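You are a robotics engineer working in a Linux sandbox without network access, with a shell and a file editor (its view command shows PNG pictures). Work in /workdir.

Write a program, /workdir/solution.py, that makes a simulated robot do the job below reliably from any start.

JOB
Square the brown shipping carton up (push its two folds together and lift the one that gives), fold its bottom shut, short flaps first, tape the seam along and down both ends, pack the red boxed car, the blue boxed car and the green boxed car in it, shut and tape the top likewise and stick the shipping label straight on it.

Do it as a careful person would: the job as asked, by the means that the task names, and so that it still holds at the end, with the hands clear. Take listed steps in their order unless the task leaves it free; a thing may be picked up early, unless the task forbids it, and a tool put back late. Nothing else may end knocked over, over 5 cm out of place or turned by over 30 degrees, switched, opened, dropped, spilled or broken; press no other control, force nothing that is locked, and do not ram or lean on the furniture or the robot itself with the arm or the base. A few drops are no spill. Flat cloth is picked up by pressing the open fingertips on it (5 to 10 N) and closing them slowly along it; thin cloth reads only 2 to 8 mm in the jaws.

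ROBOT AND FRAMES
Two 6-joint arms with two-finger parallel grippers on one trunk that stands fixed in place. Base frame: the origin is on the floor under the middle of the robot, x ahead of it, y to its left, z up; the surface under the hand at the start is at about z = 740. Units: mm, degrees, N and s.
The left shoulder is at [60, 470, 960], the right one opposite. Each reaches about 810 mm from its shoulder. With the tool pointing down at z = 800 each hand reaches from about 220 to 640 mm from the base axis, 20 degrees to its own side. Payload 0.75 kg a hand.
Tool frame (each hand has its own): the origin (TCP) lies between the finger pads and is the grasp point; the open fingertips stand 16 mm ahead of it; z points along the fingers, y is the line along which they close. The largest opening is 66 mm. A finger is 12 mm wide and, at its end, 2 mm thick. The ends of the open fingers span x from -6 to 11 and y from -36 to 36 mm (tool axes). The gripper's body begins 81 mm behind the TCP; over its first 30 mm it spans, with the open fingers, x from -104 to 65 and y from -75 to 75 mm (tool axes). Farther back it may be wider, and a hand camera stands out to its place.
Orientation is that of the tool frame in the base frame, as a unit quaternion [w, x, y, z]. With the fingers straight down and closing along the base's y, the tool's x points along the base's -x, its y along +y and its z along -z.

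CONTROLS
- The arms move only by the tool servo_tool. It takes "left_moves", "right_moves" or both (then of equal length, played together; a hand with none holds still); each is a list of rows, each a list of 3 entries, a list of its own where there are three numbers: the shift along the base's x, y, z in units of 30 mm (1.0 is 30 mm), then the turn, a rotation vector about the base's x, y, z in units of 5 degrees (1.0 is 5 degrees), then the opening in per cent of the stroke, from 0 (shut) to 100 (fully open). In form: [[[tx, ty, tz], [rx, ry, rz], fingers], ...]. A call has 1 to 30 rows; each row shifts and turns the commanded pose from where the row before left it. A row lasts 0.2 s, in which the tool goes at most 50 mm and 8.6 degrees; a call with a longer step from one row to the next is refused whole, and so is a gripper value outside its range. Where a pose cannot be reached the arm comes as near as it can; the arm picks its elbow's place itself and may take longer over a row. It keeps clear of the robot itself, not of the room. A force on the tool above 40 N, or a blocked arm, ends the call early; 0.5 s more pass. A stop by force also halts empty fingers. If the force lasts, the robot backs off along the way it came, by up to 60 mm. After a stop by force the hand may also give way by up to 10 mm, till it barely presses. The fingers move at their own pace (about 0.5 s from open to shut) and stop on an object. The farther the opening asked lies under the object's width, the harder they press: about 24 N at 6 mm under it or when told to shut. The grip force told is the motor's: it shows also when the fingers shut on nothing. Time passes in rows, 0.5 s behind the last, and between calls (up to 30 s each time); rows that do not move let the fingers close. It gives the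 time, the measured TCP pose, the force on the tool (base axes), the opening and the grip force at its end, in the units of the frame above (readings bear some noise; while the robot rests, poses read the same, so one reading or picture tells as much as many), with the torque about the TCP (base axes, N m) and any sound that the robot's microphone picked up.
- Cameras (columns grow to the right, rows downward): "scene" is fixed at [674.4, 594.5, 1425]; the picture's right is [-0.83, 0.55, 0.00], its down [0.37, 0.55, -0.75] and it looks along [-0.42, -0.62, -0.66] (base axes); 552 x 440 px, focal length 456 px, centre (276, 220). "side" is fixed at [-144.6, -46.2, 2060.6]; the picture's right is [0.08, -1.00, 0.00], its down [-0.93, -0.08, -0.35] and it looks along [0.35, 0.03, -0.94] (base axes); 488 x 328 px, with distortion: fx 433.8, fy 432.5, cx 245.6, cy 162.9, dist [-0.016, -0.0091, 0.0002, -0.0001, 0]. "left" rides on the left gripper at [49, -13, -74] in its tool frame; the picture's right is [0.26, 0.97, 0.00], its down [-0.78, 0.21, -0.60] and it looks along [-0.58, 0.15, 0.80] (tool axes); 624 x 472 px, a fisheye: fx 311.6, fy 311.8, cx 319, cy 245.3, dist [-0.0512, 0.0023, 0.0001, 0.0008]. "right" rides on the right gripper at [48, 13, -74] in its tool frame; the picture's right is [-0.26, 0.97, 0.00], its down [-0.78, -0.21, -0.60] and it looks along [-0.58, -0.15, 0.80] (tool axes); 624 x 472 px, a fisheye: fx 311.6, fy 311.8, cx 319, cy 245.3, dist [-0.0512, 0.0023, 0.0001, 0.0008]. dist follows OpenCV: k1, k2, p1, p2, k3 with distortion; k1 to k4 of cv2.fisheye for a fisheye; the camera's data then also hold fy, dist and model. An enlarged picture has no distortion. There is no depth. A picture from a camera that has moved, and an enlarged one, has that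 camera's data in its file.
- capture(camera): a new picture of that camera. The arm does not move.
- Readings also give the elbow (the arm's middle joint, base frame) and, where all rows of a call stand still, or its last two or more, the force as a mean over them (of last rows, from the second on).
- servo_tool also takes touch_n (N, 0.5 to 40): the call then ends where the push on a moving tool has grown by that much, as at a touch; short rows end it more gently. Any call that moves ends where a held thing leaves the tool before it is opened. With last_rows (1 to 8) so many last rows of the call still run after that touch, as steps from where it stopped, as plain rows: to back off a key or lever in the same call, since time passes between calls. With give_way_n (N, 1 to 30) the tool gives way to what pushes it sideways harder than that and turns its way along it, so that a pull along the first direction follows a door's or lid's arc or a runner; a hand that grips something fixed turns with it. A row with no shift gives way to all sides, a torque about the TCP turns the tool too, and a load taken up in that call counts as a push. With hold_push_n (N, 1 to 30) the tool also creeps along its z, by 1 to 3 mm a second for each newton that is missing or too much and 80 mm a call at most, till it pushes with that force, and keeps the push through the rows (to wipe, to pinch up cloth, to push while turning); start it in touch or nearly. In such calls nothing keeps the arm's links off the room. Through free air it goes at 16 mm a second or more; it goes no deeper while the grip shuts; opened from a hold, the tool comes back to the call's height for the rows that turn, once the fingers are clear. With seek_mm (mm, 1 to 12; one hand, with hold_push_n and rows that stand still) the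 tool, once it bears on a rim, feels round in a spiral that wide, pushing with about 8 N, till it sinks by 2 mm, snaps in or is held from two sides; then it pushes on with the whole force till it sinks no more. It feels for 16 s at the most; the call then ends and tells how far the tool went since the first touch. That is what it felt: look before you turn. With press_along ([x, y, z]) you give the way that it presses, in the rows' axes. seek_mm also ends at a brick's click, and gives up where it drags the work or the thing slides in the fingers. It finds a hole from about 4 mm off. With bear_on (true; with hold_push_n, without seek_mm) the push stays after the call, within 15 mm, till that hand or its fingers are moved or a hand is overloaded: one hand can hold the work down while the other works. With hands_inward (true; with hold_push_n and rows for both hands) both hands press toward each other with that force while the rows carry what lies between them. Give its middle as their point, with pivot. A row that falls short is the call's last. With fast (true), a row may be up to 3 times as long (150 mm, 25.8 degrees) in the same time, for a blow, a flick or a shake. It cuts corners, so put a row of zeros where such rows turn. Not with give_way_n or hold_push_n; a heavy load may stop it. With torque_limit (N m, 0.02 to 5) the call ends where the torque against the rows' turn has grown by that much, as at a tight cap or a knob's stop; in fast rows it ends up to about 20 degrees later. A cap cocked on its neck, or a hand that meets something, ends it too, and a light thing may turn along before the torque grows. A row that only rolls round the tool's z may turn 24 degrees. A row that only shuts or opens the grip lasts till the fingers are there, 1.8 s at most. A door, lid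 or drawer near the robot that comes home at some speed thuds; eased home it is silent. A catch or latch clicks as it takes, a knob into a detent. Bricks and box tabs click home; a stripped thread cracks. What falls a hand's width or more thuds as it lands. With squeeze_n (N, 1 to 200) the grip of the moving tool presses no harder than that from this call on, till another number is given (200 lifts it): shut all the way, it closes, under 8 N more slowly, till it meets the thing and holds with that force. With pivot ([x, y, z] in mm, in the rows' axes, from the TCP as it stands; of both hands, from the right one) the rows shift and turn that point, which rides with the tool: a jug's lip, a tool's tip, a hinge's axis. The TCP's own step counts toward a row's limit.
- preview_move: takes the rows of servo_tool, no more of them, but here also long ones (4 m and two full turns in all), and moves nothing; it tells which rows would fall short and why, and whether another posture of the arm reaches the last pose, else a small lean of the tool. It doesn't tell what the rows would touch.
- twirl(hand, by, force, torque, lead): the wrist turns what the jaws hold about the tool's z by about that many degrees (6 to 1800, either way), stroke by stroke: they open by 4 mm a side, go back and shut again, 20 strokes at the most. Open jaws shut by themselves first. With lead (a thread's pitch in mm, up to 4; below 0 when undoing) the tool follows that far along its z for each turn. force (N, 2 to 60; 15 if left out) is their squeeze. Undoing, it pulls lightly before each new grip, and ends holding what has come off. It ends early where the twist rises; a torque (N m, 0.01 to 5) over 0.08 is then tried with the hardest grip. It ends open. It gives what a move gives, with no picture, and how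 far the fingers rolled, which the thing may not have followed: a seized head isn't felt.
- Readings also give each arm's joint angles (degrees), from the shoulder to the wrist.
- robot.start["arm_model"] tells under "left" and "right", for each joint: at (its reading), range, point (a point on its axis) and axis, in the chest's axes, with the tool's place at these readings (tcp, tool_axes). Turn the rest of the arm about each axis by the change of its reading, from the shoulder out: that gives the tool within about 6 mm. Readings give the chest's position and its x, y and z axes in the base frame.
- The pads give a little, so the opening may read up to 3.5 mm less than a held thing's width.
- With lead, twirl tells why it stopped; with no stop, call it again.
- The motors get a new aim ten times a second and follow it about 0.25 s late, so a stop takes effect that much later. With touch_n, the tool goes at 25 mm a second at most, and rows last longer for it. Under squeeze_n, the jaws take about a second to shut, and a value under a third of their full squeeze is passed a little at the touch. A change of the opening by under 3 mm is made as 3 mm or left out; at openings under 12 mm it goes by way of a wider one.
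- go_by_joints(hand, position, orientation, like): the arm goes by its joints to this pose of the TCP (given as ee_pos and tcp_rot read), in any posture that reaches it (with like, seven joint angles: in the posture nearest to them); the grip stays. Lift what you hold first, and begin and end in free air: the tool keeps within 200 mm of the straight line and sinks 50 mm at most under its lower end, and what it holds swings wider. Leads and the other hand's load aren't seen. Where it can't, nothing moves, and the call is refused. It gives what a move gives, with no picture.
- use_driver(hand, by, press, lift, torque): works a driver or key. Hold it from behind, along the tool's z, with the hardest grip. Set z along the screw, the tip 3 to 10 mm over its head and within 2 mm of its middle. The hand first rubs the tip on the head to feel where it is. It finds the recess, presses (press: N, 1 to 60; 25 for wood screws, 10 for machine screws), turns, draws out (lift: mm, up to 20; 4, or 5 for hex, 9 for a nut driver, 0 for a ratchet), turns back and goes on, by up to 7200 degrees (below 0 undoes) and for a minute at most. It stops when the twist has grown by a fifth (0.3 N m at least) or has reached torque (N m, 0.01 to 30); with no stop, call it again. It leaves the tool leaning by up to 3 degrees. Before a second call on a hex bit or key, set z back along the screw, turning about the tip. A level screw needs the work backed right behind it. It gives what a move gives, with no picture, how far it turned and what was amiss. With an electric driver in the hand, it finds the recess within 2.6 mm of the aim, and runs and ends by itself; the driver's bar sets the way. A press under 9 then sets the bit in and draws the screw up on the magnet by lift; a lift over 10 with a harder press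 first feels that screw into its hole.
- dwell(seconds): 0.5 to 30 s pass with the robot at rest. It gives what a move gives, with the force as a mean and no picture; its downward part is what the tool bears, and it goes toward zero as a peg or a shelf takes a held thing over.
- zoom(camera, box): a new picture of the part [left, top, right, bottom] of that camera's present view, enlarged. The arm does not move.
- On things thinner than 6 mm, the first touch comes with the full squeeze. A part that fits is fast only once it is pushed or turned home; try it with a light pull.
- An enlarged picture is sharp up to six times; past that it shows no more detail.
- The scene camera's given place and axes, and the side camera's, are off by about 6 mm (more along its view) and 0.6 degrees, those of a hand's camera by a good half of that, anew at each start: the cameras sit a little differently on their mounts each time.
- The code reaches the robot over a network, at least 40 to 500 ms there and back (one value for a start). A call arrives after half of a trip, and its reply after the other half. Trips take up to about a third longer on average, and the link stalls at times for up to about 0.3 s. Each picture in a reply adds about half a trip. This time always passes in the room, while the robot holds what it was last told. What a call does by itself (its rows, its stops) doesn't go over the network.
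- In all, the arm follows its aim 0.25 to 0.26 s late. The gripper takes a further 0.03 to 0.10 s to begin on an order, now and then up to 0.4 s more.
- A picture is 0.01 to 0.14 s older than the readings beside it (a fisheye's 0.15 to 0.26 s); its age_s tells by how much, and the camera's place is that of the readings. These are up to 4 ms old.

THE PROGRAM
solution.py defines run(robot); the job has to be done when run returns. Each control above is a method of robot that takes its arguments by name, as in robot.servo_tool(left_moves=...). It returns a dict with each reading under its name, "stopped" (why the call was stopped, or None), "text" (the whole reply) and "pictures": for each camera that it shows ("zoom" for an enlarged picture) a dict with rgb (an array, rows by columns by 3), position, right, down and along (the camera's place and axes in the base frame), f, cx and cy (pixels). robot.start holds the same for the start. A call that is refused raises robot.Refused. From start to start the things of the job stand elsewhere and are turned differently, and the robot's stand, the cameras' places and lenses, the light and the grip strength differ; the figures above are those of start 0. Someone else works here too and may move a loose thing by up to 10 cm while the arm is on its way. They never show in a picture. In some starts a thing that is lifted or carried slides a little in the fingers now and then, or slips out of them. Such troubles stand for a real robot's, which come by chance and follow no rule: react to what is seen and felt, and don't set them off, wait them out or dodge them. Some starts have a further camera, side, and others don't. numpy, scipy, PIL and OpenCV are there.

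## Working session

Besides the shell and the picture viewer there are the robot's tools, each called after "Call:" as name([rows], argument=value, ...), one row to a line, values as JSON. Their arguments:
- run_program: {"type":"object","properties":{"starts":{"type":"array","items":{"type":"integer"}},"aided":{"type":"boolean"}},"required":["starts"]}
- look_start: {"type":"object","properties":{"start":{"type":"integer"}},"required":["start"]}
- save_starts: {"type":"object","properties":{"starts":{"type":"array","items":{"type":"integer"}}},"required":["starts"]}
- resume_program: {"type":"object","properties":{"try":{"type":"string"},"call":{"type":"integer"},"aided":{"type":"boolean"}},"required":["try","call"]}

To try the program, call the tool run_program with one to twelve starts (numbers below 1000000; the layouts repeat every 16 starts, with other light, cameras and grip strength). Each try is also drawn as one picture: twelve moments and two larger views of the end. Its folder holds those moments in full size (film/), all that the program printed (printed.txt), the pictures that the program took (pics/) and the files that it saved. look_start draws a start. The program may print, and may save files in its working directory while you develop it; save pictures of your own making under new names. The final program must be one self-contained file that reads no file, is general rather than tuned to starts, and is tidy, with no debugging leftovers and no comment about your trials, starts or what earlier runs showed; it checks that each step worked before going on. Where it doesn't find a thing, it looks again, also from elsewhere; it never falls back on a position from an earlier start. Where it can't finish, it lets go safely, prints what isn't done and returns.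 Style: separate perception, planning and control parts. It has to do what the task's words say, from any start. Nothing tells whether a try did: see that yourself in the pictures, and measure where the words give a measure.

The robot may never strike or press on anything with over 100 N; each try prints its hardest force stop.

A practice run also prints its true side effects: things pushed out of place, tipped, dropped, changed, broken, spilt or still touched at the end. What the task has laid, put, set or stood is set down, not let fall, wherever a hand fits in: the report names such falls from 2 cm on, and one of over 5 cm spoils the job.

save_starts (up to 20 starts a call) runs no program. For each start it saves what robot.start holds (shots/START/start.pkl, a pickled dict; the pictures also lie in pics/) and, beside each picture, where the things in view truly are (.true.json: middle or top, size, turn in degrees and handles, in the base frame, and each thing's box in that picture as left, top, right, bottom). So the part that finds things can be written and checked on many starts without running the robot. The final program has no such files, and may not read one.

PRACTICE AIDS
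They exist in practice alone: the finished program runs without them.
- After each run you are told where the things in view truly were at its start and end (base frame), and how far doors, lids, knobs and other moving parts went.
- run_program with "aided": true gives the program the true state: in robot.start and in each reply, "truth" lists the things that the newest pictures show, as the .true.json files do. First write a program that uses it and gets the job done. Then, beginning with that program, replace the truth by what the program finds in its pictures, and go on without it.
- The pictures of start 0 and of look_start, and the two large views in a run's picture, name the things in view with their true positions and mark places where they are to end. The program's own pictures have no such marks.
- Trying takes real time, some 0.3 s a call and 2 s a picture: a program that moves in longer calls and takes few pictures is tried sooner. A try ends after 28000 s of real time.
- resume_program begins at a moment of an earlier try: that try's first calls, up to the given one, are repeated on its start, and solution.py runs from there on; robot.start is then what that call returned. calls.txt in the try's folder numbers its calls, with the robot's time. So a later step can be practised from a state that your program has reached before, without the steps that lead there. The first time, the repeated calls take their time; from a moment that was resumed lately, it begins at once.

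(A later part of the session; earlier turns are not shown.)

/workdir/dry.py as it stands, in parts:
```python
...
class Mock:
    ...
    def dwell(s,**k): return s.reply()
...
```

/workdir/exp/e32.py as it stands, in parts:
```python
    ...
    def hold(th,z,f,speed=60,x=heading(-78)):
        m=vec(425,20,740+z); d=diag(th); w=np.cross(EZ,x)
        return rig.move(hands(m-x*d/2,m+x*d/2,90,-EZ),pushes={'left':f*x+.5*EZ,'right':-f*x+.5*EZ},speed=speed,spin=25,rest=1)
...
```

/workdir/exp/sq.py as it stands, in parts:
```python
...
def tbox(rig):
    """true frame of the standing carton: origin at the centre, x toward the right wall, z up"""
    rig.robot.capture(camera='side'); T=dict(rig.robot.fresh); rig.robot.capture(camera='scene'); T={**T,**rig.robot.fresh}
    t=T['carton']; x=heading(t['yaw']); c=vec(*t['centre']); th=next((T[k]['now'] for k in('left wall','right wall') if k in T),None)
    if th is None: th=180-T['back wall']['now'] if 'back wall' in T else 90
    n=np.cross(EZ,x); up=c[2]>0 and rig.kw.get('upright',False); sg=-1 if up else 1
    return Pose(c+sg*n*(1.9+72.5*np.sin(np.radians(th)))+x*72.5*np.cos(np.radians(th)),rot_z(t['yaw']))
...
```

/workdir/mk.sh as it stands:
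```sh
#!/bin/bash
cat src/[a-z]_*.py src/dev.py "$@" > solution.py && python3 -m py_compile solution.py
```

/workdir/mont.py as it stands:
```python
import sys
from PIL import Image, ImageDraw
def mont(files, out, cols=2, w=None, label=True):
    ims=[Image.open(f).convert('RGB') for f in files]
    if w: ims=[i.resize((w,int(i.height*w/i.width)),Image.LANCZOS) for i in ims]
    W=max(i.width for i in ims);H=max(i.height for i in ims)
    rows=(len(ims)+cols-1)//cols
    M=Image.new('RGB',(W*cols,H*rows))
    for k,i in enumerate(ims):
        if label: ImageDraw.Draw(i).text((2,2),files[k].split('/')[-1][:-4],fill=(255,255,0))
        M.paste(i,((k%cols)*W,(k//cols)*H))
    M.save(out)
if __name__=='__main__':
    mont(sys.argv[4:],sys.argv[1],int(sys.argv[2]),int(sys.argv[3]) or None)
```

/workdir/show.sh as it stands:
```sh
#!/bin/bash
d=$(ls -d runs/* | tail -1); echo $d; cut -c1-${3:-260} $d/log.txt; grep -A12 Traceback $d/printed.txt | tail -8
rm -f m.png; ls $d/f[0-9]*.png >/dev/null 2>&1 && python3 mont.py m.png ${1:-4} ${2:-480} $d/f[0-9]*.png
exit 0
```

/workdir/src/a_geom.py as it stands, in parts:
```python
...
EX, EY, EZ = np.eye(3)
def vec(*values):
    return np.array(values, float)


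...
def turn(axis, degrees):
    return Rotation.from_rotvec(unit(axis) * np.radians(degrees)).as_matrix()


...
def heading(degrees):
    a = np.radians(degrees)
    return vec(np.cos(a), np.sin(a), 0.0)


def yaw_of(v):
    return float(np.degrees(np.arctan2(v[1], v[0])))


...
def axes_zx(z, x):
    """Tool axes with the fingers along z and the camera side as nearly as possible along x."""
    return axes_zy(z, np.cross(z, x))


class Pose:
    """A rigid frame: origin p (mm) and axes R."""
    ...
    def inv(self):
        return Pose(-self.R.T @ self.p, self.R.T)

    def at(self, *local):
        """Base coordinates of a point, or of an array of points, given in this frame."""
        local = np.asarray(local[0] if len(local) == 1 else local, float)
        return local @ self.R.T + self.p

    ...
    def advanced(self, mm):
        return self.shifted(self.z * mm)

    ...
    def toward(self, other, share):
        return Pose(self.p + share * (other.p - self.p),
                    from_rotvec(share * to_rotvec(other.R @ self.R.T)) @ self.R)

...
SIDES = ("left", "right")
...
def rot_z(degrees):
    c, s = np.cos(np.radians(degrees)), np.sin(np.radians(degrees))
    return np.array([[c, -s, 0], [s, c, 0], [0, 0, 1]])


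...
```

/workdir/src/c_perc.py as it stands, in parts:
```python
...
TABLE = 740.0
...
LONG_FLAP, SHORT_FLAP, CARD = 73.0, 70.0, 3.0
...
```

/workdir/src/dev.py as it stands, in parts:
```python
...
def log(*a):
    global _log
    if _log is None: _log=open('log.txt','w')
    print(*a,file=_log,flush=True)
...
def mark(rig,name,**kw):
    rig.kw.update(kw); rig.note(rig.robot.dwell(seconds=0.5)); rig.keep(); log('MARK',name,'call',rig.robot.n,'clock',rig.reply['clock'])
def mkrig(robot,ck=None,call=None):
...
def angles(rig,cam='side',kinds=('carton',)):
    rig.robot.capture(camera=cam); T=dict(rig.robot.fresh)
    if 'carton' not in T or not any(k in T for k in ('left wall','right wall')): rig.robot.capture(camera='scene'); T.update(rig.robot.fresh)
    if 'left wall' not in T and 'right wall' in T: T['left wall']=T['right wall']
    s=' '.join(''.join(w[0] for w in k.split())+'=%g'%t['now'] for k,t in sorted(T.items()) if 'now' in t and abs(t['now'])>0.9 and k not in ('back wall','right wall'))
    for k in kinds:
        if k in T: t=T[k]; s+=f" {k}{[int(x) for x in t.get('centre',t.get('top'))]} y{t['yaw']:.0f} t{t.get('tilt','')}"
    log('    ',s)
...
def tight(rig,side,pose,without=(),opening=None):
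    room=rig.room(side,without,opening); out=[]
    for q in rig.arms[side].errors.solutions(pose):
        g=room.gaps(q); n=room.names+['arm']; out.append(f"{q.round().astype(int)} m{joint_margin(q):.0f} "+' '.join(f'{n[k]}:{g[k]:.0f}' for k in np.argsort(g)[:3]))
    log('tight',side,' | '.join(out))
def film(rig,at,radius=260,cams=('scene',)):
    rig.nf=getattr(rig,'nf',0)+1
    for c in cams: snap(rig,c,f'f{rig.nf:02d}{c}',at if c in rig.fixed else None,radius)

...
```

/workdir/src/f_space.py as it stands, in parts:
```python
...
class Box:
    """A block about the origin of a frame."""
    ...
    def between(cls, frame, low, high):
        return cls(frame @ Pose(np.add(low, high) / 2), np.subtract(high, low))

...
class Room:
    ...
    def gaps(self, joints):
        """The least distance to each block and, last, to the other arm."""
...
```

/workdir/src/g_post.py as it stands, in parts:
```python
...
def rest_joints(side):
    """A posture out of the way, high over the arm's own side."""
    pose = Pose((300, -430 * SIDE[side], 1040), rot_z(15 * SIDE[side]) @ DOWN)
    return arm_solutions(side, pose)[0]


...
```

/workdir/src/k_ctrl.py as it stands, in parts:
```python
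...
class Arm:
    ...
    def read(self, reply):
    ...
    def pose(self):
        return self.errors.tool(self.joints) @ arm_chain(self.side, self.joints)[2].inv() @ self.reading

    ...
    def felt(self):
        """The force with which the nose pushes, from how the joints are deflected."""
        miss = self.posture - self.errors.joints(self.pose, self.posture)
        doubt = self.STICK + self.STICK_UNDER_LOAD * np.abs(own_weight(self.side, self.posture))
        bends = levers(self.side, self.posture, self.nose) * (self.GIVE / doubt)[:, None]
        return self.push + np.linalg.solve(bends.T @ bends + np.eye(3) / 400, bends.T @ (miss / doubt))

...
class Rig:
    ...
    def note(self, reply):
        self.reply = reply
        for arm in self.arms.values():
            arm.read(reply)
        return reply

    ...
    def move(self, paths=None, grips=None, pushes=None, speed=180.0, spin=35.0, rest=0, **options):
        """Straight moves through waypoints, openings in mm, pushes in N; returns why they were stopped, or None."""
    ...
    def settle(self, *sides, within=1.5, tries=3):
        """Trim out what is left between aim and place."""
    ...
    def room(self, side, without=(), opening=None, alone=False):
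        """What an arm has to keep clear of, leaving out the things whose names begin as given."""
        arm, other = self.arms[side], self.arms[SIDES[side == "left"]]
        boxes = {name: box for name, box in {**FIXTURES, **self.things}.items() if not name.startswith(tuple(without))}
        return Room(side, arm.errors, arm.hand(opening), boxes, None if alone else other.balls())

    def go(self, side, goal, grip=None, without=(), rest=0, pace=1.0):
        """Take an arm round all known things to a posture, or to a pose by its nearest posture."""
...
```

```bash
cd /workdir; cat > src/h_fold.py <<'E'


# ---------------------------------------------------------------- planning: the standing carton's flaps
#
# The rim is a frame in the middle of the open end, level with the long flaps' creases, x along the seam
# and toward the right hand. A flap's angle is 0 upright and 90 shut.

RIM_ON_FLAPS, RIM_ON_BOTTOM = TABLE + 179.7, TABLE + 108.5
CAMERA_EDGE, TIP_MIDDLE, BACK_EDGE = vec(9, 0, 17), vec(3.2, 0, 17), vec(-2.5, 0, 17)


def reaching(point, R, nose=TIP_MIDDLE):
    """The tool pose with these axes that has its nose at a point."""
    return Pose(point - R @ nose, R)


class Flap:
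    """One flap, by its crease and the level direction that leads out of the carton there."""

    def __init__(self, rim, out, long):
        self.out, self.along = out, np.cross(EZ, out)
        self.crease = rim.p + (out * 74.4 if long else out * 101.9 - 3.8 * EZ)

    def inward(self, angle):
        """The direction in which the flap is pushed."""
        return turn(self.along, -angle) @ -self.out

    def face(self, angle, radius):
        """A point on the outer face."""
        return self.crease + turn(self.along, -angle) @ EZ * radius - 1.9 * self.inward(angle)

    def hand(self, angle, radius, lean, camera_out=False):
        """The pose in which a hand that leans outward has its fingertips on the flap."""
        R = axes_zx(turn(self.along, lean) @ -EZ, (EZ - self.out) * (-1 if camera_out else 1))
        rocked = 5.8 * abs(np.sin(np.radians(90 - angle - lean)))
        return reaching(self.face(angle, radius), R).advanced(-rocked)


def standing_box(rim, flaps=LONG_FLAP):
    return Box.between(rim, (-105, -78, TABLE - rim.p[2]), (105, 78, flaps))
E
cat > exp/fo.py <<'E'
def see_rim(rig):
    B=tbox(rig); x=B.x if B.x@heading(-65)>0 else -B.x
    rim=Pose(vec(B.p[0],B.p[1],RIM_ON_BOTTOM if rig.kw.get('upright') else RIM_ON_FLAPS),rot_z(yaw_of(x))); log('rim',rim.p,round(yaw_of(x),1)); rig.things['carton']=standing_box(rim); return rim
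def rp(rig,rim,tag,s=None):
    log(tag,'#%d'%rig.robot.n,'e',[(rim.R.T@(a.pose.at(a.nose)-a.aim.at(a.nose))).round().astype(int).tolist() for a in rig.arms.values()],'F',[(rim.R.T@a.felt()).round().astype(int).tolist() for a in rig.arms.values()],'gap',int(rig.room('left',('carton',)).gaps(rig.left.posture)[-1]),s or ''); angles(rig)
def strokes(rig,flaps,steps,camera_out=(),**k):
    """steps: angle, radius, lean, force"""
    for al,r,lam,f in steps:
        s=rig.move({h:fl.hand(al,r,lam,h in camera_out) for h,fl in flaps.items()},pushes={h:f*fl.inward(al) for h,fl in flaps.items()},**k)
        if s: return s
E
cat > exp/e36.py <<'E'
def run(robot):
    rig=mkrig(robot,'048_start1',133); rim=see_rim(rig)
    for a in rig.arms.values(): a.nose=TIP_MIDDLE
    F={'left':Flap(rim,-rim.x,False),'right':Flap(rim,rim.x,False)}
    s=strokes(rig,F,[(92,42,28,5),(112,40,29,6),(134,38,29,8)],speed=40,rest=1); rp(rig,rim,'over',s)
    rig.note(rig.robot.dwell(seconds=10)); rp(rig,rim,'dwelt',s)
    s=strokes(rig,F,[(100,40,29,3),(50,42,29,0)],speed=60); rig.move({k:a.aim.advanced(-70) for k,a in rig.arms.items()},rest=1); rp(rig,rim,'free',s)
    rig.go('left',rest_joints('left')); rim=see_rim(rig)
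    # turn
    near=Flap(rim,-rim.y,True); R=axes_zx(turn(rim.y,22)@-EZ,rim.x); grip=reaching(near.crease+EZ*48,R)
    tight(rig,'right',grip.advanced(-50)); rig.go('right',grip.advanced(-50),grip=45,rest=2); rig.settle('right')
    s=rig.move({'right':grip},speed=80,rest=1); s=rig.move(grips={'right':0},rest=3); rp(rig,rim,'pinch',s)
    goal=Pose((385,-25,rim.p[2]),rot_z(-28)); rel=rim.inv()@grip
    s=rig.move({'right':[rim.toward(goal,k)@rel for k in np.linspace(0,1,8)[1:]]},speed=60,spin=20,rest=2); rp(rig,goal,'turned',s); rig.settle('right'); 
    rig.move(grips={'right':40},rest=2); rig.move({'right':rig.right.aim.advanced(-60)}); rp(rig,goal,'let go',s)
    if len(sys.argv)>0 and 'dry' in sys.argv[0]: rim=goal; rig.things['carton']=standing_box(rim)
    else: rim=see_rim(rig)
    near,far=Flap(rim,-rim.y,True),Flap(rim,rim.y,True)
    tight(rig,'right',near.hand(-20,60,80,True)); rig.go('right',near.hand(-20,60,80,True),grip=50,rest=2); rig.settle('right')
    R=axes_zx(turn(rim.y,-7)@turn(rim.x,-5)@-EZ,-rim.y); hold=lambda z: reaching(rim.at(0,24,z),R)
    tight(rig,'left',hold(100)); tight(rig,'left',hold(0)); rig.go('left',hold(95),grip=66,rest=2); rig.move({'left':hold(28)},rest=2); rig.settle('left',within=1)
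    mark(rig,'above',rim=rim); film(rig,rim.p,200,cams=('left','scene'))
    s=rig.move({'left':hold(-8)},pushes={'left':-6*EZ},speed=40,rest=2); rp(rig,rim,'hold',s); film(rig,rim.p,200,cams=('left','scene'))
    for al,r,lam,f in ((0,60,80,0),(12,60,75,2),(30,60,62,5),(50,58,52,6),(70,55,50,6),(90,50,50,7)):
        s=rig.move({'right':near.hand(al,r,lam,True),'left':hold(-8)},pushes={'right':f*near.inward(al),'left':-6*EZ-0.7*f*np.cos(np.radians(al))*rim.y},speed=40,rest=1); rp(rig,rim,f'near{al}',s)
        if s: return
    film(rig,rim.p,200,cams=('left','scene')); mark(rig,'near')
    s=rig.move({'left':hold(95)},pushes={'left':0*EZ}); rig.things['carton']=standing_box(rim)
    s=rig.move({'right':near.hand(90,48,50,True)},pushes={'right':-10*EZ}); rp(rig,rim,'left up',s)
    tight(rig,'left',far.hand(-20,60,80)); rig.go('left',far.hand(-20,60,80),grip=50,rest=2); rig.settle('left')
    s=rig.move({'right':near.hand(90,48,17,True)},rest=1); rp(rig,rim,'right steep',s)
    for al,r,lam,f in ((0,60,80,0),(12,60,75,2),(30,60,62,5),(50,58,55,6),(70,55,55,6),(90,50,55,7)):
        s=rig.move({'left':far.hand(al,r,lam),'right':near.hand(90,48,17,True)},pushes={'left':f*far.inward(al),'right':-11*EZ+0.7*f*np.cos(np.radians(al))*rim.y},speed=40,rest=1); rp(rig,rim,f'far{al}',s)
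        if s: return
    film(rig,rim.p,200,cams=('left','scene')); mark(rig,'both')
E
./mk.sh exp/sq.py exp/fo.py exp/e36.py; python3 dry.py
```

```text
tight right [ 60  30  56   1  71 -17] m40 carton:19 robot:216 table:272 | [  60   30   56 -179  -76  163] m-4 carton:19 robot:216 table:272
tight right [  45    2  142  152   43 -171] m4 carton:19 robot:135 red tape gun:140 | [ 45   2 142 -28 -48   9] m36 carton:19 robot:135 red tape gun:140
tight left 
tight left [ 55  43  48  -1  80 119] m27 carton:-64 arm:77 table:173 | [ 55  43  48 179 -81 -61] m-4 carton:-64 arm:77 table:173
  File "/workdir/dry.py", line 33, in <module>
    try: G['run'](m); print('dry ok',round(m.t),'s')
         ~~~~~~~~^^^
  File "<string>", line 1201, in run
  File "<string>", line 1068, in go
  File "<string>", line 906, in go
Trouble: the left arm finds no way
```

```bash
cd /workdir; python3 - <<'E'
s=open('exp/e36.py').read()
s=s.replace("R=axes_zx(turn(rim.y,-7)@turn(rim.x,-5)@-EZ,-rim.y); hold=lambda z: reaching(rim.at(0,24,z),R)","hold=lambda z: reaching(rim.at(0,24,z),axes_zx(turn(rim.y,-7-max(0,z-28)*.2)@turn(rim.x,-5)@-EZ,-rim.y))")
open('exp/e36.py','w').write(s)
E
./mk.sh exp/sq.py exp/fo.py exp/e36.py; python3 dry.py
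```

```text
tight right [ 60  30  56   1  71 -17] m40 carton:19 robot:216 table:272 | [  60   30   56 -179  -76  163] m-4 carton:19 robot:216 table:272
tight right [  45    2  142  152   43 -171] m4 carton:19 robot:135 red tape gun:140 | [ 45   2 142 -28 -48   9] m36 carton:19 robot:135 red tape gun:140
tight left [ 57  31  53  -8  74 122] m39 carton:14 arm:118 robot:214 | [ 57  31  53 172 -75 -58] m3 carton:14 arm:118 robot:214
tight left [ 55  43  48  -1  80 119] m27 carton:-64 arm:77 table:173 | [ 55  43  48 179 -81 -61] m-4 carton:-64 arm:77 table:173
  WARN t=52 right [ 51.  12. 114.  58.   7. -74.] arm 37
  WARN t=54 right [ 51.  12. 115.  59.   7. -75.] arm 27
tight left [26 44 72 77 88 68] m26 carton:19 arm:131 blue boxed car:145 | [  26   44   72 -103  -89 -112] m16 carton:19 arm:131 blue boxed car:145
dry ok 70 s
```

```bash
cd /workdir; python3 - <<'E'
s=open('src/h_fold.py').read()
s=s.replace("def hand(self, angle, radius, lean, camera_out=False):","def hand(self, angle, radius, lean, camera_out=False, skew=0.0):")
s=s.replace("R = axes_zx(turn(self.along, lean)","R = rot_z(skew) @ axes_zx(turn(self.along, lean)")
open('src/h_fold.py','w').write(s)
s=open('exp/e36.py').read()
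s=s.replace(",True)",",True,20)").replace("near.hand(-20,60,80,True,20),grip=50","near.hand(-20,60,80,True,20),grip=0")
open('exp/e36.py','w').write(s)
E
grep -c "True,20" exp/e36.py; sed -i 's/Flap(rim,\(-\?\)rim.y,True,20)/Flap(rim,\1rim.y,True)/g' exp/e36.py; ./mk.sh exp/sq.py exp/fo.py exp/e36.py; python3 dry.py
```

```text
7
tight right [ 60  30  56   1  71 -17] m40 carton:19 robot:216 table:272 | [  60   30   56 -179  -76  163] m-4 carton:19 robot:216 table:272
tight right [  32    8  133  113   55 -150] m25 carton:12 red tape gun:136 robot:153 | [ 32   8 133 -67 -61  30] m44 carton:12 red tape gun:136 robot:153
tight left [ 57  31  53  -8  74 122] m39 carton:14 arm:120 robot:214 | [ 57  31  53 172 -75 -58] m3 carton:14 arm:120 robot:214
tight left [ 55  43  48  -1  80 119] m27 carton:-64 arm:74 table:173 | [ 55  43  48 179 -81 -61] m-4 carton:-64 arm:74 table:173
tight left [26 44 72 77 88 68] m26 carton:19 arm:134 blue boxed car:145 | [  26   44   72 -103  -89 -112] m16 carton:19 arm:134 blue boxed car:145
dry ok 72 s
```

Call:
resume_program(try="048_start1", call=133, aided=true)

```text
start 1: the program ran to its end; ended at 296 s after 84 calls; force stops 0; side effects: ship carton back bottom is still touched; picture: runs/053_start1/film.png
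truly, at the start (base frame, mm): brown shipping carton middle [495.0, 66.0, 742.0], turned -103.0 degrees; red boxed car middle [405.0, 366.0, 761.0], turned -53.0 degrees; brown shipping carton inside top [449.0, 76.0, 816.0], turned -103.0 degrees; blue boxed car middle [659.0, 246.0, 761.0], turned -18.0 degrees; green boxed car middle [543.0, 375.0, 761.0], turned -80.0 degrees; shipping label middle [643.0, -376.0, 815.0], turned -59.0 degrees; brown shipping carton left bottom flap middle [417.0, 112.0, 748.0], turned to 0.0 degrees (shut 90.0, open 0.0); brown shipping carton back bottom flap middle [375.0, -56.0, 751.0], turned to 0.0 degrees (shut 90.0, open 0.0); brown shipping carton front bottom flap middle [407.0, 86.0, 742.0], turned to 0.0 degrees (shut 90.0, open 0.0); brown shipping carton left wall middle [501.0, 93.0, 748.0], turned to 2.0 degrees (shut 90.0, open 0.0); brown shipping carton back wall middle [463.0, -75.0, 751.0], turned to 178.0 degrees (shut 90.0, open 0.0); brown shipping carton left top flap middle [585.0, 74.0, 748.0], turned to 0.0 degrees (shut 90.0, open 0.0); brown shipping carton front top flap middle [583.0, 46.0, 742.0], turned to 0.0 degrees (shut 90.0, open 0.0); brown shipping carton back top flap middle [551.0, -95.0, 751.0], turned to 0.0 degrees (shut 90.0, open 0.0)
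truly, at the end (base frame, mm): brown shipping carton middle [365.0, -37.0, 881.0], turned -21.0 degrees; red boxed car middle [405.0, 366.0, 761.0], turned -53.0 degrees; brown shipping carton inside top [394.0, 38.0, 917.0], turned -21.0 degrees; blue boxed car middle [659.0, 246.0, 761.0], turned -18.0 degrees; green boxed car middle [543.0, 375.0, 761.0], turned -80.0 degrees; shipping label middle [643.0, -376.0, 815.0], turned -59.0 degrees; brown shipping carton right bottom flap middle [455.0, 16.0, 926.0], turned to 80.4 degrees (shut 90.0, open 0.0); brown shipping carton front bottom flap middle [370.0, -24.0, 970.0], turned to 1.4 degrees (shut 90.0, open 0.0); brown shipping carton back bottom flap middle [418.0, 102.0, 949.0], turned to 18.1 degrees (shut 90.0, open 0.0); brown shipping carton left bottom flap middle [333.0, 63.0, 926.0], turned to 80.6 degrees (shut 90.0, open 0.0); brown shipping carton right wall middle [487.0, -4.0, 871.0], turned to 89.9 degrees (shut 90.0, open 0.0); brown shipping carton back wall middle [417.0, 101.0, 860.0], turned to 90.0 degrees (shut 90.0, open 0.0); brown shipping carton front top flap middle [361.0, -48.0, 792.0], turned to -0.0 degrees (shut 90.0, open 0.0); brown shipping carton left wall middle [296.0, 68.0, 871.0], turned to 89.9 degrees (shut 90.0, open 0.0); brown shipping carton right top flap middle [480.0, -14.0, 785.0], turned to 4.3 degrees (shut 90.0, open 0.0); brown shipping carton left top flap middle [291.0, 58.0, 785.0], turned to -1.7 degrees (shut 90.0, open 0.0)
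truly, parts that move: brown shipping carton left bottom flap turns from 90 (shut) to 0 (open) degrees: 0 at the start, 0 to 132.8 on the way, 80.6 at the end; brown shipping carton back bottom flap turns from 90 (shut) to 0 (open) degrees: 0 at the start, -1.9 to 18.1 on the way, 18.1 at the end; brown shipping carton front bottom flap turns from 90 (shut) to 0 (open) degrees: 0 at the start, -1.5 to 7.4 on the way, 1.4 at the end; brown shipping carton left wall turns from 90 (shut) to 0 (open) degrees: 2 at the start, 2 to 90.1 on the way, 89.9 at the end; brown shipping carton back wall turns from 90 (shut) to 0 (open) degrees: 178 at the start, 89.9 to 178 on the way, 90 at the end; brown shipping carton left top flap turns from 90 (shut) to 0 (open) degrees: 0 at the start, -1.7 to 5.3 on the way, -1.7 at the end; brown shipping carton front top flap turns from 90 (shut) to 0 (open) degrees: 0 at the start, -0.2 to 1.7 on the way, -0 at the end; brown shipping carton back top flap turns from 90 (shut) to 0 (open) degrees: 0 at the start, -0.4 to 2.9 on the way, 2.3 at the end
```

```bash
cd /workdir; ./show.sh 4 450
```

```text
runs/053_start1
rim [426.2  17.3 919.7] -111.0
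over #138 e [[5, 0, 5], [0, 5, 7]] F [[-7, 1, 0], [16, -5, 3]] gap 129 
     bbf=-1 fbf=-1.5 lbf=132.8 lw=87.3 rbf=129.1 carton[356, 45, 866] y-110 t90
dwelt #140 e [[5, 0, 5], [0, 5, 7]] F [[-8, 0, 0], [16, -5, -2]] gap 129 
     bbf=-1 fbf=-1.4 lbf=132.8 lw=87.4 rbf=130.6 carton[356, 45, 866] y-110 t90
free #144 e [[-4, -2, -2], [0, 3, 0]] F [[-1, -5, 0], [8, -3, 3]] gap 187 
     bbf=-1 fbf=-1.4 lbf=79.9 lw=87.6 rbf=78.4 carton[356, 47, 866] y-110 t90
rim [424.8  18.7 919.7] -110.0
tight right [ 60  30  56   2  71 -18] m40 carton:19 robot:216 table:272 | [  60   30   56 -178  -76  162] m-3 carton:19 robot:216 table:272
pinch #153 e [[-1, 2, 0], [0, -1, 2]] F [[1, -1, -1], [3, 0, 1]] gap 255 
     bbf=-1 lbf=79.9 lw=87.3 rbf=78.4 carton[358, 46, 866] y-109 t90
turned #155 e [[1, 1, 0], [-2, 1, 2]] F [[-1, -1, -1], [0, -3, 3]] gap 392 
     bbf=-1 lbf=79.9 lw=87.3 rbf=78.4 carton[353, -87, 866] y-28 t90
let go #161 e [[1, 1, 0], [3, 0, -2]] F [[-1, -1, -1], [-1, 1, -2]] gap 403 
     bbf=-1 lbf=79.9 lw=87.3 rbf=78.4 carton[354, -88, 866] y-28 t90
rim [391.9 -24.  919.7] -28.0
tight right [  31    9  132  112   55 -149] m26 carton:12 red tape gun:136 robot:157 | [ 31   9 132 -68 -61  31] m44 carton:12 red tape gun:136 robot:157
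tight left [ 56  32  52  -8  75 121] m38 carton:14 arm:120 robot:212 | [ 56  32  52 172 -76 -59] m3 carton:14 arm:120 robot:212
tight left [ 54  45  46  -1  81 118] m25 carton:-64 arm:74 table:173 | [ 54  45  46 179 -82 -62] m-4 carton:-64 arm:74 table:173
MARK above call 172 clock 256.1
hold #175 e [[0, 0, -6], [1, 1, 3]] F [[2, -1, -8], [0, -2, 1]] gap 71 
     bbf=-1 lbf=104.2 lw=87.4 rbf=98.6 carton[354, -88, 866] y-28 t90
near0 #179 e [[0, 1, -6], [0, 0, -1]] F [[3, -2, -8], [-1, -6, 2]] gap 49 
     fbf=2.5 lbf=104.7 lw=87.4 rbf=99.1 carton[354, -88, 867] y-28 t90
near12 #181 e [[-1, 2, -7], [1, 0, 1]] F [[3, -3, -6], [0, 3, -5]] gap 37 
     btf=2.9 fbf=7.4 lbf=105.3 lw=87.3 rbf=99.8 carton[357, -82, 868] y-27 t91
near30 #183 e [[-3, -3, -7], [0, 0, -2]] F [[6, -5, -9], [1, 9, -3]] gap 24 
     btf=2.6 fbf=5.4 lbf=107.7 lw=87.3 rbf=103.5 carton[365, -66, 876] y-25 t94
near50 #185 e [[-4, -6, -7], [1, -1, -7]] F [[6, -4, -10], [-1, -2, -1]] gap 14 
     btf=2.1 fbf=3.8 lbf=104.1 lw=87.3 rbf=99.8 carton[381, -50, 867] y-16 t90
near70 #187 e [[-3, -2, -9], [2, -4, -9]] F [[2, -2, -4], [-1, -3, -2]] gap 17 
     btf=2.3 fbf=2.9 lbf=105.4 lw=87.3 rbf=101.6 carton[384, -45, 866] y-16 t90
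near90 #189 e [[-3, -2, -9], [0, -3, -10]] F [[3, -1, -5], [0, -2, -2]] gap 29 
     btf=2.3 fbf=2.7 lbf=105.8 lw=87.3 rbf=102.3 carton[384, -44, 866] y-16 t90
MARK near call 193 clock 271.4
left up #195 e [[0, -1, -1], [1, -3, -13]] F [[-1, 0, 1], [-1, -1, -4]] gap 30 
     fbf=1.3 lbf=86.4 lw=87.4 rbf=78.5 carton[384, -43, 866] y-16 t90
tight left [25 45 70 77 88 69] m25 carton:19 arm:134 blue boxed car:141 | [  25   45   70 -103  -90 -111] m15 carton:19 arm:134 blue boxed car:141
right steep #201 e [[4, 12, 5], [11, -9, -12]] F [[3, -5, -4], [-3, 2, -3]] gap 93 
     bbf=15.9 fbf=1.2 lbf=80 ltf=5.2 lw=90.1 rbf=79 rtf=-5 carton[377, -48, 913] y-18 t116
far0 #203 e [[6, 26, 3], [14, -12, -12]] F [[3, -9, 0], [-2, 9, -6]] gap 75 
     bbf=16.7 fbf=1.2 lbf=80.2 ltf=5.3 lw=90.1 rbf=79.3 rtf=-5.2 carton[376, -52, 911] y-18 t115
far12 #205 e [[5, 20, 5], [15, -10, -12]] F [[-1, -7, 0], [-3, 11, -9]] gap 67 
     bbf=17.4 fbf=1.2 lbf=80.6 ltf=3.5 lw=90 rbf=79.7 rtf=-6.5 carton[364, -46, 908] y-22 t112
far30 #207 e [[-15, -24, -9], [1, -2, -12]] F [[-4, 5, 9], [-1, -1, 0]] gap 53 
     bbf=15.4 fbf=1.4 lbf=79.9 ltf=2 lw=89.8 rbf=79.6 rtf=-1.5 carton[363, -40, 883] y-18 t99
far50 #209 e [[-8, -10, -10], [1, -2, -12]] F [[3, -2, 1], [-1, -3, 1]] gap 33 
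     bbf=16.4 fbf=2.6 lbf=79.9 lw=89.9 rbf=79.7 rtf=1.8 carton[362, -37, 880] y-21 t97
far70 #211 e [[-2, -7, 7], [2, -4, -13]] F [[-1, 0, -2], [-1, -2, 3]] gap 35 
     bbf=16.7 fbf=3.4 lbf=80 lw=89.9 rbf=79.8 rtf=2.5 carton[362, -39, 878] y-21 t97
far90 #213 e [[2, -6, 26], [1, -6, -15]] F [[0, 2, -7], [-1, -1, 2]] gap 46 
     bbf=17.3 fbf=1.4 lbf=80.2 ltf=-1.5 lw=89.9 rbf=80 rtf=4.1 carton[365, -38, 880] y-21 t98
MARK both call 217 clock 295.6
```

View /workdir/m.png

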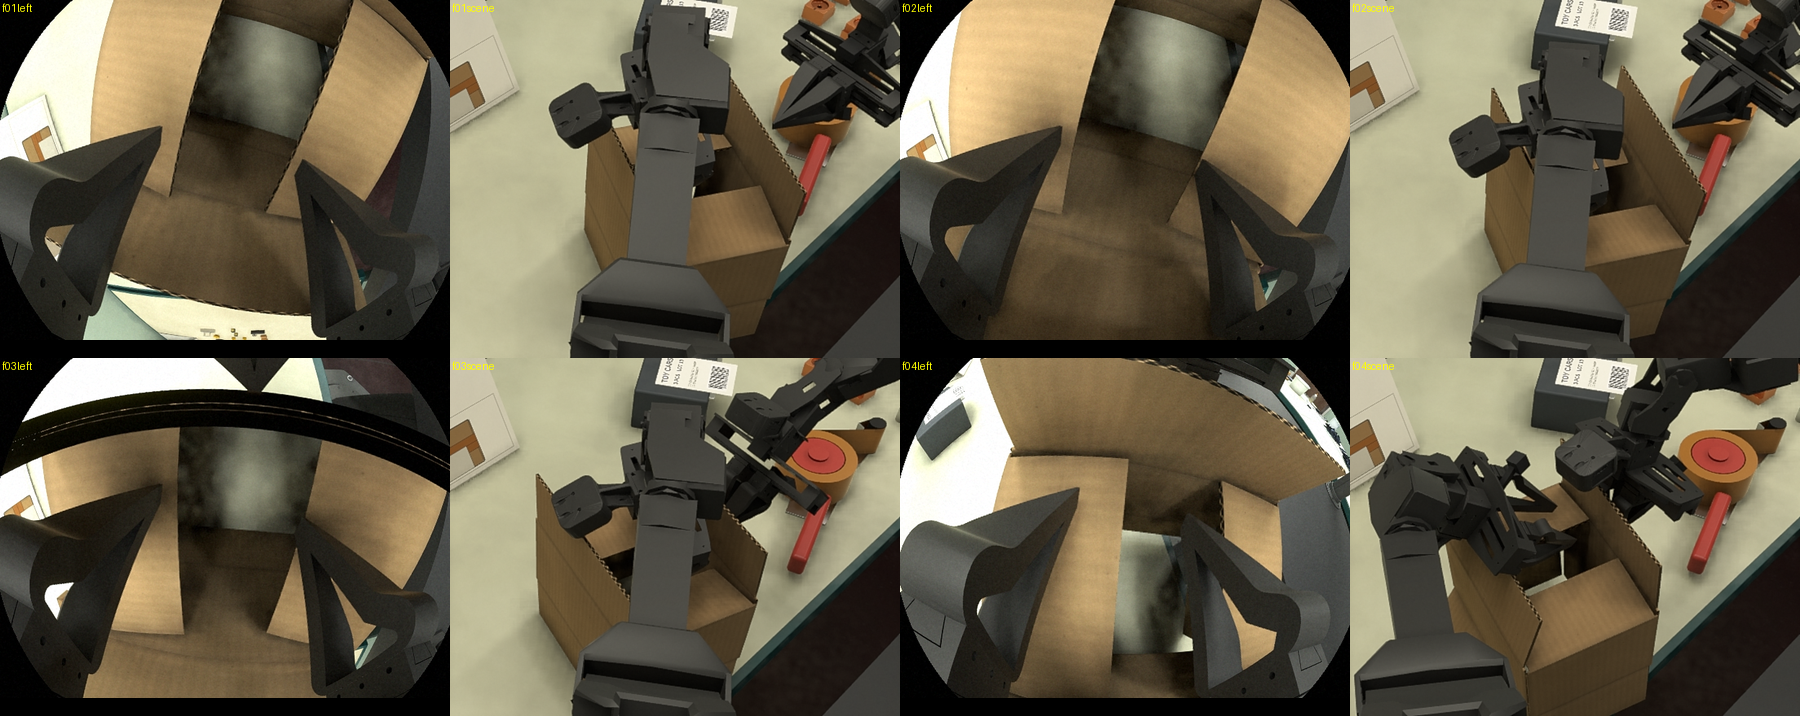

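```bash
cd /workdir; for r in 047 048 051; do echo $r; grep -v tight runs/${r}_start1/log.txt | sed 's/array//g; s/\. *\]/]/g; s/\.,/,/g; s/  */ /g' | cut -c1-150 | tail -22; done
```

```text
047
[423.9 18.6 866] -112.0
 lw=87.5 carton[358, 50, 866] y-111 t90
push #130 |l p[468.7 131.5 895.7] e[-0.5 0.8 -0.8][-0.1 -0.2 0.1] F[12 -1 -7] o50.1|r p[382.8 -94. 896.2] e[ 4.2 -0.4 -0.3][ 0.2 -0. -0.5] F[-2 -5 3] 
 lw=88.7 carton[358, 48, 867] y-111 t90
lift #132 |l p[467.4 131.9 913.7] e[-1.8 1.1 -2.8][-0.3 0.4 0] F[ 7 0 -7] o50.1|r p[381.6 -93.6 913.9] e[ 3. 0. -2.6][-0.1 0.1 -0.2] F[ 6 2 -10] o50.1
 lw=88.9 carton[356, 48, 884] y-111 t90
 lw=88.9 carton[356, 48, 885] y-111 t90
[425.4 19.8 866] -111.0
 lw=85.2 carton[360, 54, 866] y-110 t90
push #147 |l p[465.9 128.8 907.4] e[-2.3 -2.2 3.7][-0.5 -0. -0.3] F[-2 3 -4] o50.1|r p[382. -88.7 904.6] e[-0.8 2.8 0.9][ 0.1 -0. -0.2] F[-4 -5 2] o50
 lw=76.6 carton[353, 49, 866] y-98 t90
lift #149 |l p[463.4 128.1 923.2] e[-4.8 -2.9 -0.5][-0.3 0.7 -0.5] F[ 0 0 -7] o50.1|r p[380.7 -88.8 924.3] e[-2. 2.7 0.6][0.2 0.2 0.4] F[ 2 0 -6] o50.
 lw=75.1 carton[353, 48, 866] y-96 t90
 lw=74.7 carton[353, 48, 866] y-96 t90
[428.2 23.8 866] -94.0
 btf=1.2 lw=72.1 carton[358, 37, 866] y-83 t90
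push #164 |l p[433.2 130.8 949.8] e[-3. -7.9 0.9][-0.4 0.3 -0] F[-8 6 0] o50.1|r p[418.9 -86.4 952.3] e[-1.2 4.6 3.5][0.4 0.2 0] F[-5 -5 2] o50.1 
 ftf=-1 lw=69.3 carton[358, 27, 866] y-73 t90
lift #166 |l p[432.5 130.5 968.2] e[-3.7 -8.2 -0.7][-0.2 0.2 -0.3] F[ 0 -1 -7] o50.1|r p[418.2 -86.1 968.5] e[-1.9 5. -0.4][0.4 0. 0.5] F[ 2 0 -6] o50
 ftf=-1 lw=68.9 carton[358, 27, 866] y-73 t90
 ftf=-1 lw=68.9 carton[358, 27, 866] y-73 t90
048
 lw=92.4 carton[355, 45, 866] y-114 t90
a0 119 [([ 0, -0, -1]), ([0, 0, 1])] [([-0, -0, 0]), ([ 3, -1, 4])] 204 
 lw=90 carton[357, 49, 866] y-113 t90
a8 121 [([ 2, -1, -1]), ([0, 2, 1])] [([ 4, -1, -2]), ([-4, -1, 4])] 188 
 lbf=9 lw=89 rbf=8.9 carton[357, 47, 867] y-113 t90
a20 123 [([-4, -0, -3]), ([-0, 1, 3])] [([ 6, 0, -3]), ([ 0, -1, 7])] 163 
 lbf=16.6 lw=88 rbf=20.9 carton[357, 48, 866] y-112 t90
a40 125 [([-5, -0, -3]), ([0, 6, 5])] [([ 6, 0, -5]), ([ 31, -10, 20])] 127 
 ftf=1.1 lbf=38.1 lw=86.4 rbf=39.4 carton[359, 47, 866] y-111 t90
a65 127 [([-5, 1, -1]), ([-2, 6, 8])] [([ 3, -0, -9]), ([26, -8, 13])] 90 
 fbf=-1.3 lbf=64.7 lw=86.6 rbf=61.6 carton[359, 47, 866] y-111 t90
a90 129 [([-2, 0, -1]), ([-4, 3, 9])] [([ 1, 0, -5]), ([26, -7, 9])] 50 
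 bbf=-1.5 fbf=-1.5 lbf=94.4 lw=87.4 rbf=82.4 carton[358, 47, 866] y-111 t90
MARK 90 call 133 clock 192.1
rel 134 [([-2, 0, -2]), ([-4, 4, 8])] [([ 0, -1, 0]), ([28, -8, 21])] 163 
 bbf=-1.5 fbf=-1.5 ftf=1.5 lbf=51.5 lw=86.8 rbf=44.8 carton[358, 48, 866] y-111 t90
a130 136 [([ 8, -2, 2]), ([-4, 2, 7])] [([-6, -0, -2]), ([33, -8, 17])] 150 
 bbf=-1.5 fbf=-1.5 ftf=1.6 lbf=128.6 lw=87.4 rbf=120.9 carton[358, 47, 866] y-112 t90
rel 140 [([-2, 1, -1]), ([-4, 3, 8])] [([ 0, -2, -2]), ([27, -7, 12])] 170 
 bbf=-1.5 fbf=-1.5 lbf=70.8 lw=87.2 rbf=65.1 carton[360, 53, 866] y-111 t90
MARK end call 142 clock 202.9
 bbf=-1.5 fbf=-1.5 lbf=70.8 lw=87.2 rbf=65.1 carton[360, 53, 866] y-111 t90
051
MARK long call 151 clock 217.2
a-12 152 [([ 1, -1, 2]), ([ 2, 4, -3])] [([-2, -1, 4]), ([13, -6, 2])] 100 
 bbf=1.4 fbf=1.5 ftf=1.2 lbf=70.8 lw=87.6 rbf=65.1 carton[362, 52, 866] y-112 t90
a-5 154 [([-7, 4, 1]), ([ 1, -3, -6])] [([ 2, 3, -4]), ([ 6, -7, -1])] 94 
 bbf=7.3 fbf=5.7 lbf=70.7 lw=90.3 rbf=65.1 carton[367, 62, 866] y-120 t90
a5 156 [([-12, 7, 1]), ([ 6, 10, -6])] [([ 4, 5, -2]), ([ 2, -10, -4])] 81 
 bbf=7.4 fbf=5.9 lbf=70.7 lw=90.2 rbf=65.2 carton[378, 65, 866] y-125 t90
a15 158 [([-11, 4, 2]), ([11, 25, -4])] [([ 8, 13, -6]), ([ -3, -12, -4])] 70 
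 bbf=7.4 btf=2.2 fbf=6.1 ftf=-1.8 lbf=70.7 lw=90.2 rbf=65.3 carton[383, 61, 866] y-126 t90
a30 163 [([-8, 0, 7]), ([18, 46, 1])] [([ 6, 13, -5]), ([ -3, -16, -9])] 59 
 bbf=7.5 btf=5.7 fbf=6.4 ftf=-5.9 lbf=70.7 lw=90.2 rbf=65.7 carton[390, 56, 866] y-128 t90
a50 165 [([0, 0, 0]), ([0, 0, 0])] [([ 0, 0, -0]), ([ 1, -1, 3])] 100 stopped in row 3 (right hand): the arm was blocked (hand on something outside); 
 bbf=5.2 fbf=6.3 ftf=-1.4 lbf=70.7 lw=90 rbf=65.6 carton[397, 51, 866] y-130 t90
```

```bash
cd /workdir; grep -l "84\.6" runs/*/log.txt; f=$(grep -l "bf=84\.6" runs/*/log.txt | head -1); echo $f; sed 's/array//g; s/\. *\]/]/g; s/\.,/,/g; s/  */ /g' $f | cut -c1-130 | grep -v tight | tail -48; cat exp/e28.py
```

```text
runs/033_start1/log.txt
runs/049_start1/log.txt
runs/049_start1/log.txt
[428.1 23.1 866] -111.0
a125 145 [([-1, -2, -5]), ([-3, 3, 8])] [([-2, -0, -3]), ([29, -9, 17])] 
 bbf=-1.6 fbf=-1.5 ftf=1 lbf=122.1 lw=86.9 rbf=65 carton[372, 61, 867] y-107 t90
dwell 147 [([-3, -3, -9]), ([-2, 4, 11])] [([-2, -2, -2]), ([28, -9, 14])] 
 bbf=-1.6 fbf=-1.5 ftf=1 lbf=127 lw=86.7 rbf=65 carton[373, 61, 867] y-106 t90
rel 149 [([-0, -1, -2]), ([-2, 4, 12])] [([0, 1, 1]), ([24, -8, 7])] 
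 bbf=-1.5 fbf=-1.4 ftf=1 lbf=75.6 lw=87.3 rbf=64.9 carton[376, 54, 866] y-104 t90
a150 151 [([-13, 2, -5]), ([-2, 4, 12])] [([-1, 0, -4]), ([23, -8, 7])] 
 bbf=-3.1 fbf=-3 lbf=134.8 lw=86.5 rbf=64.8 carton[382, 75, 867] y-106 t90
rel 153 [([-1, -0, -3]), ([-2, 4, 12])] [([-2, -5, 2]), ([28, -9, 12])] 
 bbf=-1.4 fbf=-1.4 lbf=84.6 lw=87.3 rbf=64.7 carton[382, 88, 866] y-107 t90
def run(robot):
    rig=mkrig(robot,'041_start1',95); C=rig.kw['C']; u,v=C.x,C.y
    def hold(th,z,f,speed=60,x=heading(-78)):
        m=vec(425,20,740+z); d=diag(th); w=np.cross(EZ,x)
        return rig.move(hands(m-x*d/2,m+x*d/2,90,-EZ),pushes={'left':f*x+.5*EZ,'right':-f*x+.5*EZ},speed=speed,spin=25,rest=1)
    for th,z,f in ((105,190,3.2),(118,180,3.2),(124,170,3.0),(110,150,2),(100,134,1),(90,132,0),(40,134,0)):
        s=hold(th,z,f); rep(rig,C,f'th{th} f{f}',s)
        if s: return
    B=tbox(rig); log(B.p,yaw_of(B.x)); rig.things['carton']=Box(B,(215,160,253))
    E={'left':-1,'right':1}; tq=vec(-2.5,0,17)
    R={k:axes_zx(turn(B.y,e*33)@-EZ,e*B.x) for k,e in E.items()}
    P=lambda al,r: {k:tip_pose(short_tip(B,e,al,r),R[k],tq) for k,e in E.items()}
    for k in SIDES:
        rig.arms[k].nose=tq; tight(rig,k,P(-15,45)[k]); rig.go(k,P(-15,45)[k],grip=30)
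    rig.settle(*SIDES); mark(rig,'short',B=B)
    film(rig,B.p,220,cams=('left','scene'))
    def rp(tag,s): st(rig,tag,s); angles(rig)
    for al,r in ((0,45),(30,45),(60,42),(90,38)):
        s=rig.move(P(al,r),speed=40,rest=1); rp(f'a{al}',s)
    film(rig,B.p,220,cams=('left','scene'))
    rig.move({k:[P(60,42)[k],P(20,45)[k]] for k in E},speed=60,rest=2); rp('rel',s)
    s=rig.move({k:[P(60,42)[k],P(90,38)[k],P(110,33)[k],P(130,30)[k]] for k in E},speed=40,rest=2); rp('a130',s)
    film(rig,B.p,220,cams=('left','scene'))
    rig.move({k:[P(90,38)[k],P(60,42)[k],P(20,45)[k]] for k in E},speed=60,rest=2); rp('rel',s)
    mark(rig,'end')
```

```bash
cd /workdir; cat > exp/e37.py <<'E'
def run(robot):
    rig=mkrig(robot,'053_start1',161); rim=see_rim(rig)
    near,far=Flap(rim,-rim.y,True),Flap(rim,rim.y,True)
    tight(rig,'right',near.hand(-20,60,80,True,20)); rig.go('right',near.hand(-20,60,80,True,20),grip=0,rest=2)
    tight(rig,'left',far.hand(-20,60,80)); rig.go('left',far.hand(-20,60,80),grip=50,rest=2); rig.settle(*SIDES); mark(rig,'sym',rim=rim)
    for al,r,lam,f in ((0,60,80,0),(8,60,78,5),(17,60,72,7),(19,60,70,10),(21,60,70,14)):
        s=rig.move({'left':far.hand(al,r,lam),'right':near.hand(al,r,lam,True,20)},pushes={'left':f*far.inward(al),'right':f*near.inward(al)},speed=15,rest=3); rp(rig,rim,f'sym{al}',s)
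        if s: return
    film(rig,rim.p,200,cams=('left','scene'))
E
./mk.sh exp/sq.py exp/fo.py exp/e37.py; python3 dry.py
```

```text
tight right [  31    9  132  112   55 -149] m26 carton:12 red tape gun:136 robot:157 | [ 31   9 132 -68 -61  31] m44 carton:12 red tape gun:136 robot:157
tight left [25 45 70 77 88 69] m25 carton:19 blue boxed car:141 table:145 | [  25   45   70 -103  -90 -111] m15 carton:19 blue boxed car:141 table:145
dry ok 22 s
```

Call:
resume_program(try="053_start1", call=161, aided=true)

```text
start 1: the program ran to its end; ended at 264 s after 19 calls; force stops 0; side effects: ship carton back bottom is still touched; ship carton front bottom is still touched; picture: runs/054_start1/film.png
truly, at the start (base frame, mm): brown shipping carton middle [495.0, 66.0, 742.0], turned -103.0 degrees; red boxed car middle [405.0, 366.0, 761.0], turned -53.0 degrees; brown shipping carton inside top [449.0, 76.0, 816.0], turned -103.0 degrees; blue boxed car middle [659.0, 246.0, 761.0], turned -18.0 degrees; green boxed car middle [543.0, 375.0, 761.0], turned -80.0 degrees; shipping label middle [643.0, -376.0, 815.0], turned -59.0 degrees; brown shipping carton left bottom flap middle [417.0, 112.0, 748.0], turned to 0.0 degrees (shut 90.0, open 0.0); brown shipping carton back bottom flap middle [375.0, -56.0, 751.0], turned to 0.0 degrees (shut 90.0, open 0.0); brown shipping carton front bottom flap middle [407.0, 86.0, 742.0], turned to 0.0 degrees (shut 90.0, open 0.0); brown shipping carton left wall middle [501.0, 93.0, 748.0], turned to 2.0 degrees (shut 90.0, open 0.0); brown shipping carton back wall middle [463.0, -75.0, 751.0], turned to 178.0 degrees (shut 90.0, open 0.0); brown shipping carton left top flap middle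 [585.0, 74.0, 748.0], turned to 0.0 degrees (shut 90.0, open 0.0); brown shipping carton front top flap middle [583.0, 46.0, 742.0], turned to 0.0 degrees (shut 90.0, open 0.0); brown shipping carton back top flap middle [551.0, -95.0, 751.0], turned to 0.0 degrees (shut 90.0, open 0.0)
truly, at the end (base frame, mm): brown shipping carton middle [363.0, -86.0, 866.0], turned -27.0 degrees; red boxed car middle [405.0, 366.0, 761.0], turned -53.0 degrees; brown shipping carton inside top [397.0, -20.0, 914.0], turned -27.0 degrees; blue boxed car middle [659.0, 246.0, 761.0], turned -18.0 degrees; green boxed car middle [543.0, 375.0, 761.0], turned -80.0 degrees; shipping label middle [643.0, -376.0, 815.0], turned -59.0 degrees; brown shipping carton back bottom flap middle [426.0, 36.0, 955.0], turned to 17.9 degrees (shut 90.0, open 0.0); brown shipping carton front bottom flap middle [368.0, -76.0, 955.0], turned to 17.9 degrees (shut 90.0, open 0.0); brown shipping carton back wall middle [431.0, 46.0, 866.0], turned to 90.1 degrees (shut 90.0, open 0.0); brown shipping carton right bottom flap middle [455.0, -50.0, 922.0], turned to 80.3 degrees (shut 90.0, open 0.0); brown shipping carton left bottom flap middle [339.0, 10.0, 922.0], turned to 80.4 degrees (shut 90.0, open 0.0); brown shipping carton right wall middle [487.0, -66.0, 866.0], turned to 89.9 degrees (shut 90.0, open 0.0); brown shipping carton left wall middle [306.0, 27.0, 866.0], turned to 89.9 degrees (shut 90.0, open 0.0); brown shipping carton back top flap middle [430.0, 45.0, 776.0], turned to 2.9 degrees (shut 90.0, open 0.0); brown shipping carton front top flap middle [363.0, -86.0, 776.0], turned to -0.5 degrees (shut 90.0, open 0.0); brown shipping carton right top flap middle [487.0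, -66.0, 780.0], turned to 0.0 degrees (shut 90.0, open 0.0)
truly, parts that move: brown shipping carton left bottom flap turns from 90 (shut) to 0 (open) degrees: 0 at the start, 0 to 132.8 on the way, 80.4 at the end; brown shipping carton back bottom flap turns from 90 (shut) to 0 (open) degrees: 0 at the start, -1.5 to 17.9 on the way, 17.9 at the end; brown shipping carton front bottom flap turns from 90 (shut) to 0 (open) degrees: 0 at the start, -1.5 to 17.9 on the way, 17.9 at the end; brown shipping carton left wall turns from 90 (shut) to 0 (open) degrees: 2 at the start, 2 to 89.9 on the way, 89.9 at the end; brown shipping carton back wall turns from 90 (shut) to 0 (open) degrees: 178 at the start, 90.1 to 178 on the way, 90.1 at the end; brown shipping carton left top flap turns from 90 (shut) to 0 (open) degrees: 0 at the start, 0 to 0 on the way, 0 at the end; brown shipping carton front top flap turns from 90 (shut) to 0 (open) degrees: 0 at the start, -0.6 to 1.7 on the way, -0.5 at the end; brown shipping carton back top flap turns from 90 (shut) to 0 (open) degrees: 0 at the start, -0.4 to 3 on the way, 2.9 at the end
```

```bash
cd /workdir; ./show.sh 4 450
```

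```text
runs/054_start1
rim [391.9 -24.  919.7] -28.0
tight right [  31    9  132  112   55 -149] m26 carton:12 red tape gun:136 robot:157 | [ 31   9 132 -68 -61  31] m44 carton:12 red tape gun:136 robot:157
tight left [25 45 70 77 88 69] m25 carton:19 blue boxed car:141 table:145 | [  25   45   70 -103  -90 -111] m15 carton:19 blue boxed car:141 table:145
MARK sym call 168 clock 252.8
sym0 #169 e [[0, 0, 0], [0, 0, -2]] F [[0, 0, 0], [0, 1, -4]] gap 151 
     lbf=79.9 lw=87.3 rbf=78.4 carton[355, -86, 866] y-27 t90
sym8 #171 e [[-1, -2, -1], [1, 0, -2]] F [[-2, -4, 0], [-1, 3, -3]] gap 133 
     bbf=8.9 fbf=9.5 lbf=79.9 lw=88.9 rbf=78.6 carton[356, -87, 866] y-28 t90
sym17 #173 e [[1, 5, -1], [2, 0, -1]] F [[1, -8, -3], [-1, 4, -4]] gap 114 
     bbf=14.7 btf=2 fbf=16 lbf=80 lw=89.8 rbf=79.1 carton[361, -87, 866] y-28 t90
sym19 #175 e [[2, 8, -2], [2, 0, -1]] F [[0, -12, -5], [-2, 2, 1]] gap 110 
     bbf=15.8 btf=2.5 fbf=16.7 lbf=80.1 lw=89.8 rbf=79.4 carton[362, -87, 866] y-27 t90
sym21 #177 e [[3, 9, -2], [2, -1, -2]] F [[1, -16, -6], [-2, 5, -5]] gap 106 
     bbf=17.5 btf=3 fbf=17.6 lbf=80.3 lw=89.9 rbf=80.1 carton[363, -86, 866] y-27 t90
```

```bash
cd /workdir; cat > exp/e38.py <<'E'
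def run(robot):
    rig=mkrig(robot,'054_start1',175); rim=rig.kw['rim']
    near,far=Flap(rim,-rim.y,True),Flap(rim,rim.y,True)
    def go(al,r,lam,f,**k):
        s=rig.move({'left':far.hand(al,r,lam),'right':near.hand(al,r,lam,True,20)},pushes={'left':f*far.inward(al),'right':f*near.inward(al)},**k); rp(rig,rim,f'sym{al} {f}',s); return s
    go(21,60,70,11,speed=15,rest=1)
    for k in range(4):
        rig.note(rig.robot.dwell(seconds=6)); rp(rig,rim,'dwell')
    for k in range(4):
        go(21,60,70,6,rest=1); go(24,60,70,14,rest=2)
    for al,r,lam,f in ((35,60,58,8),(50,58,52,7),(70,55,50,7),(90,50,50,8)):
        if go(al,r,lam,f,speed=30,rest=1): return
    mark(rig,'shut')
    film(rig,rim.p,200,cams=('left','scene'))
E
./mk.sh exp/sq.py exp/fo.py exp/e38.py; python3 dry.py
```

```text
dry ok 17 s
```

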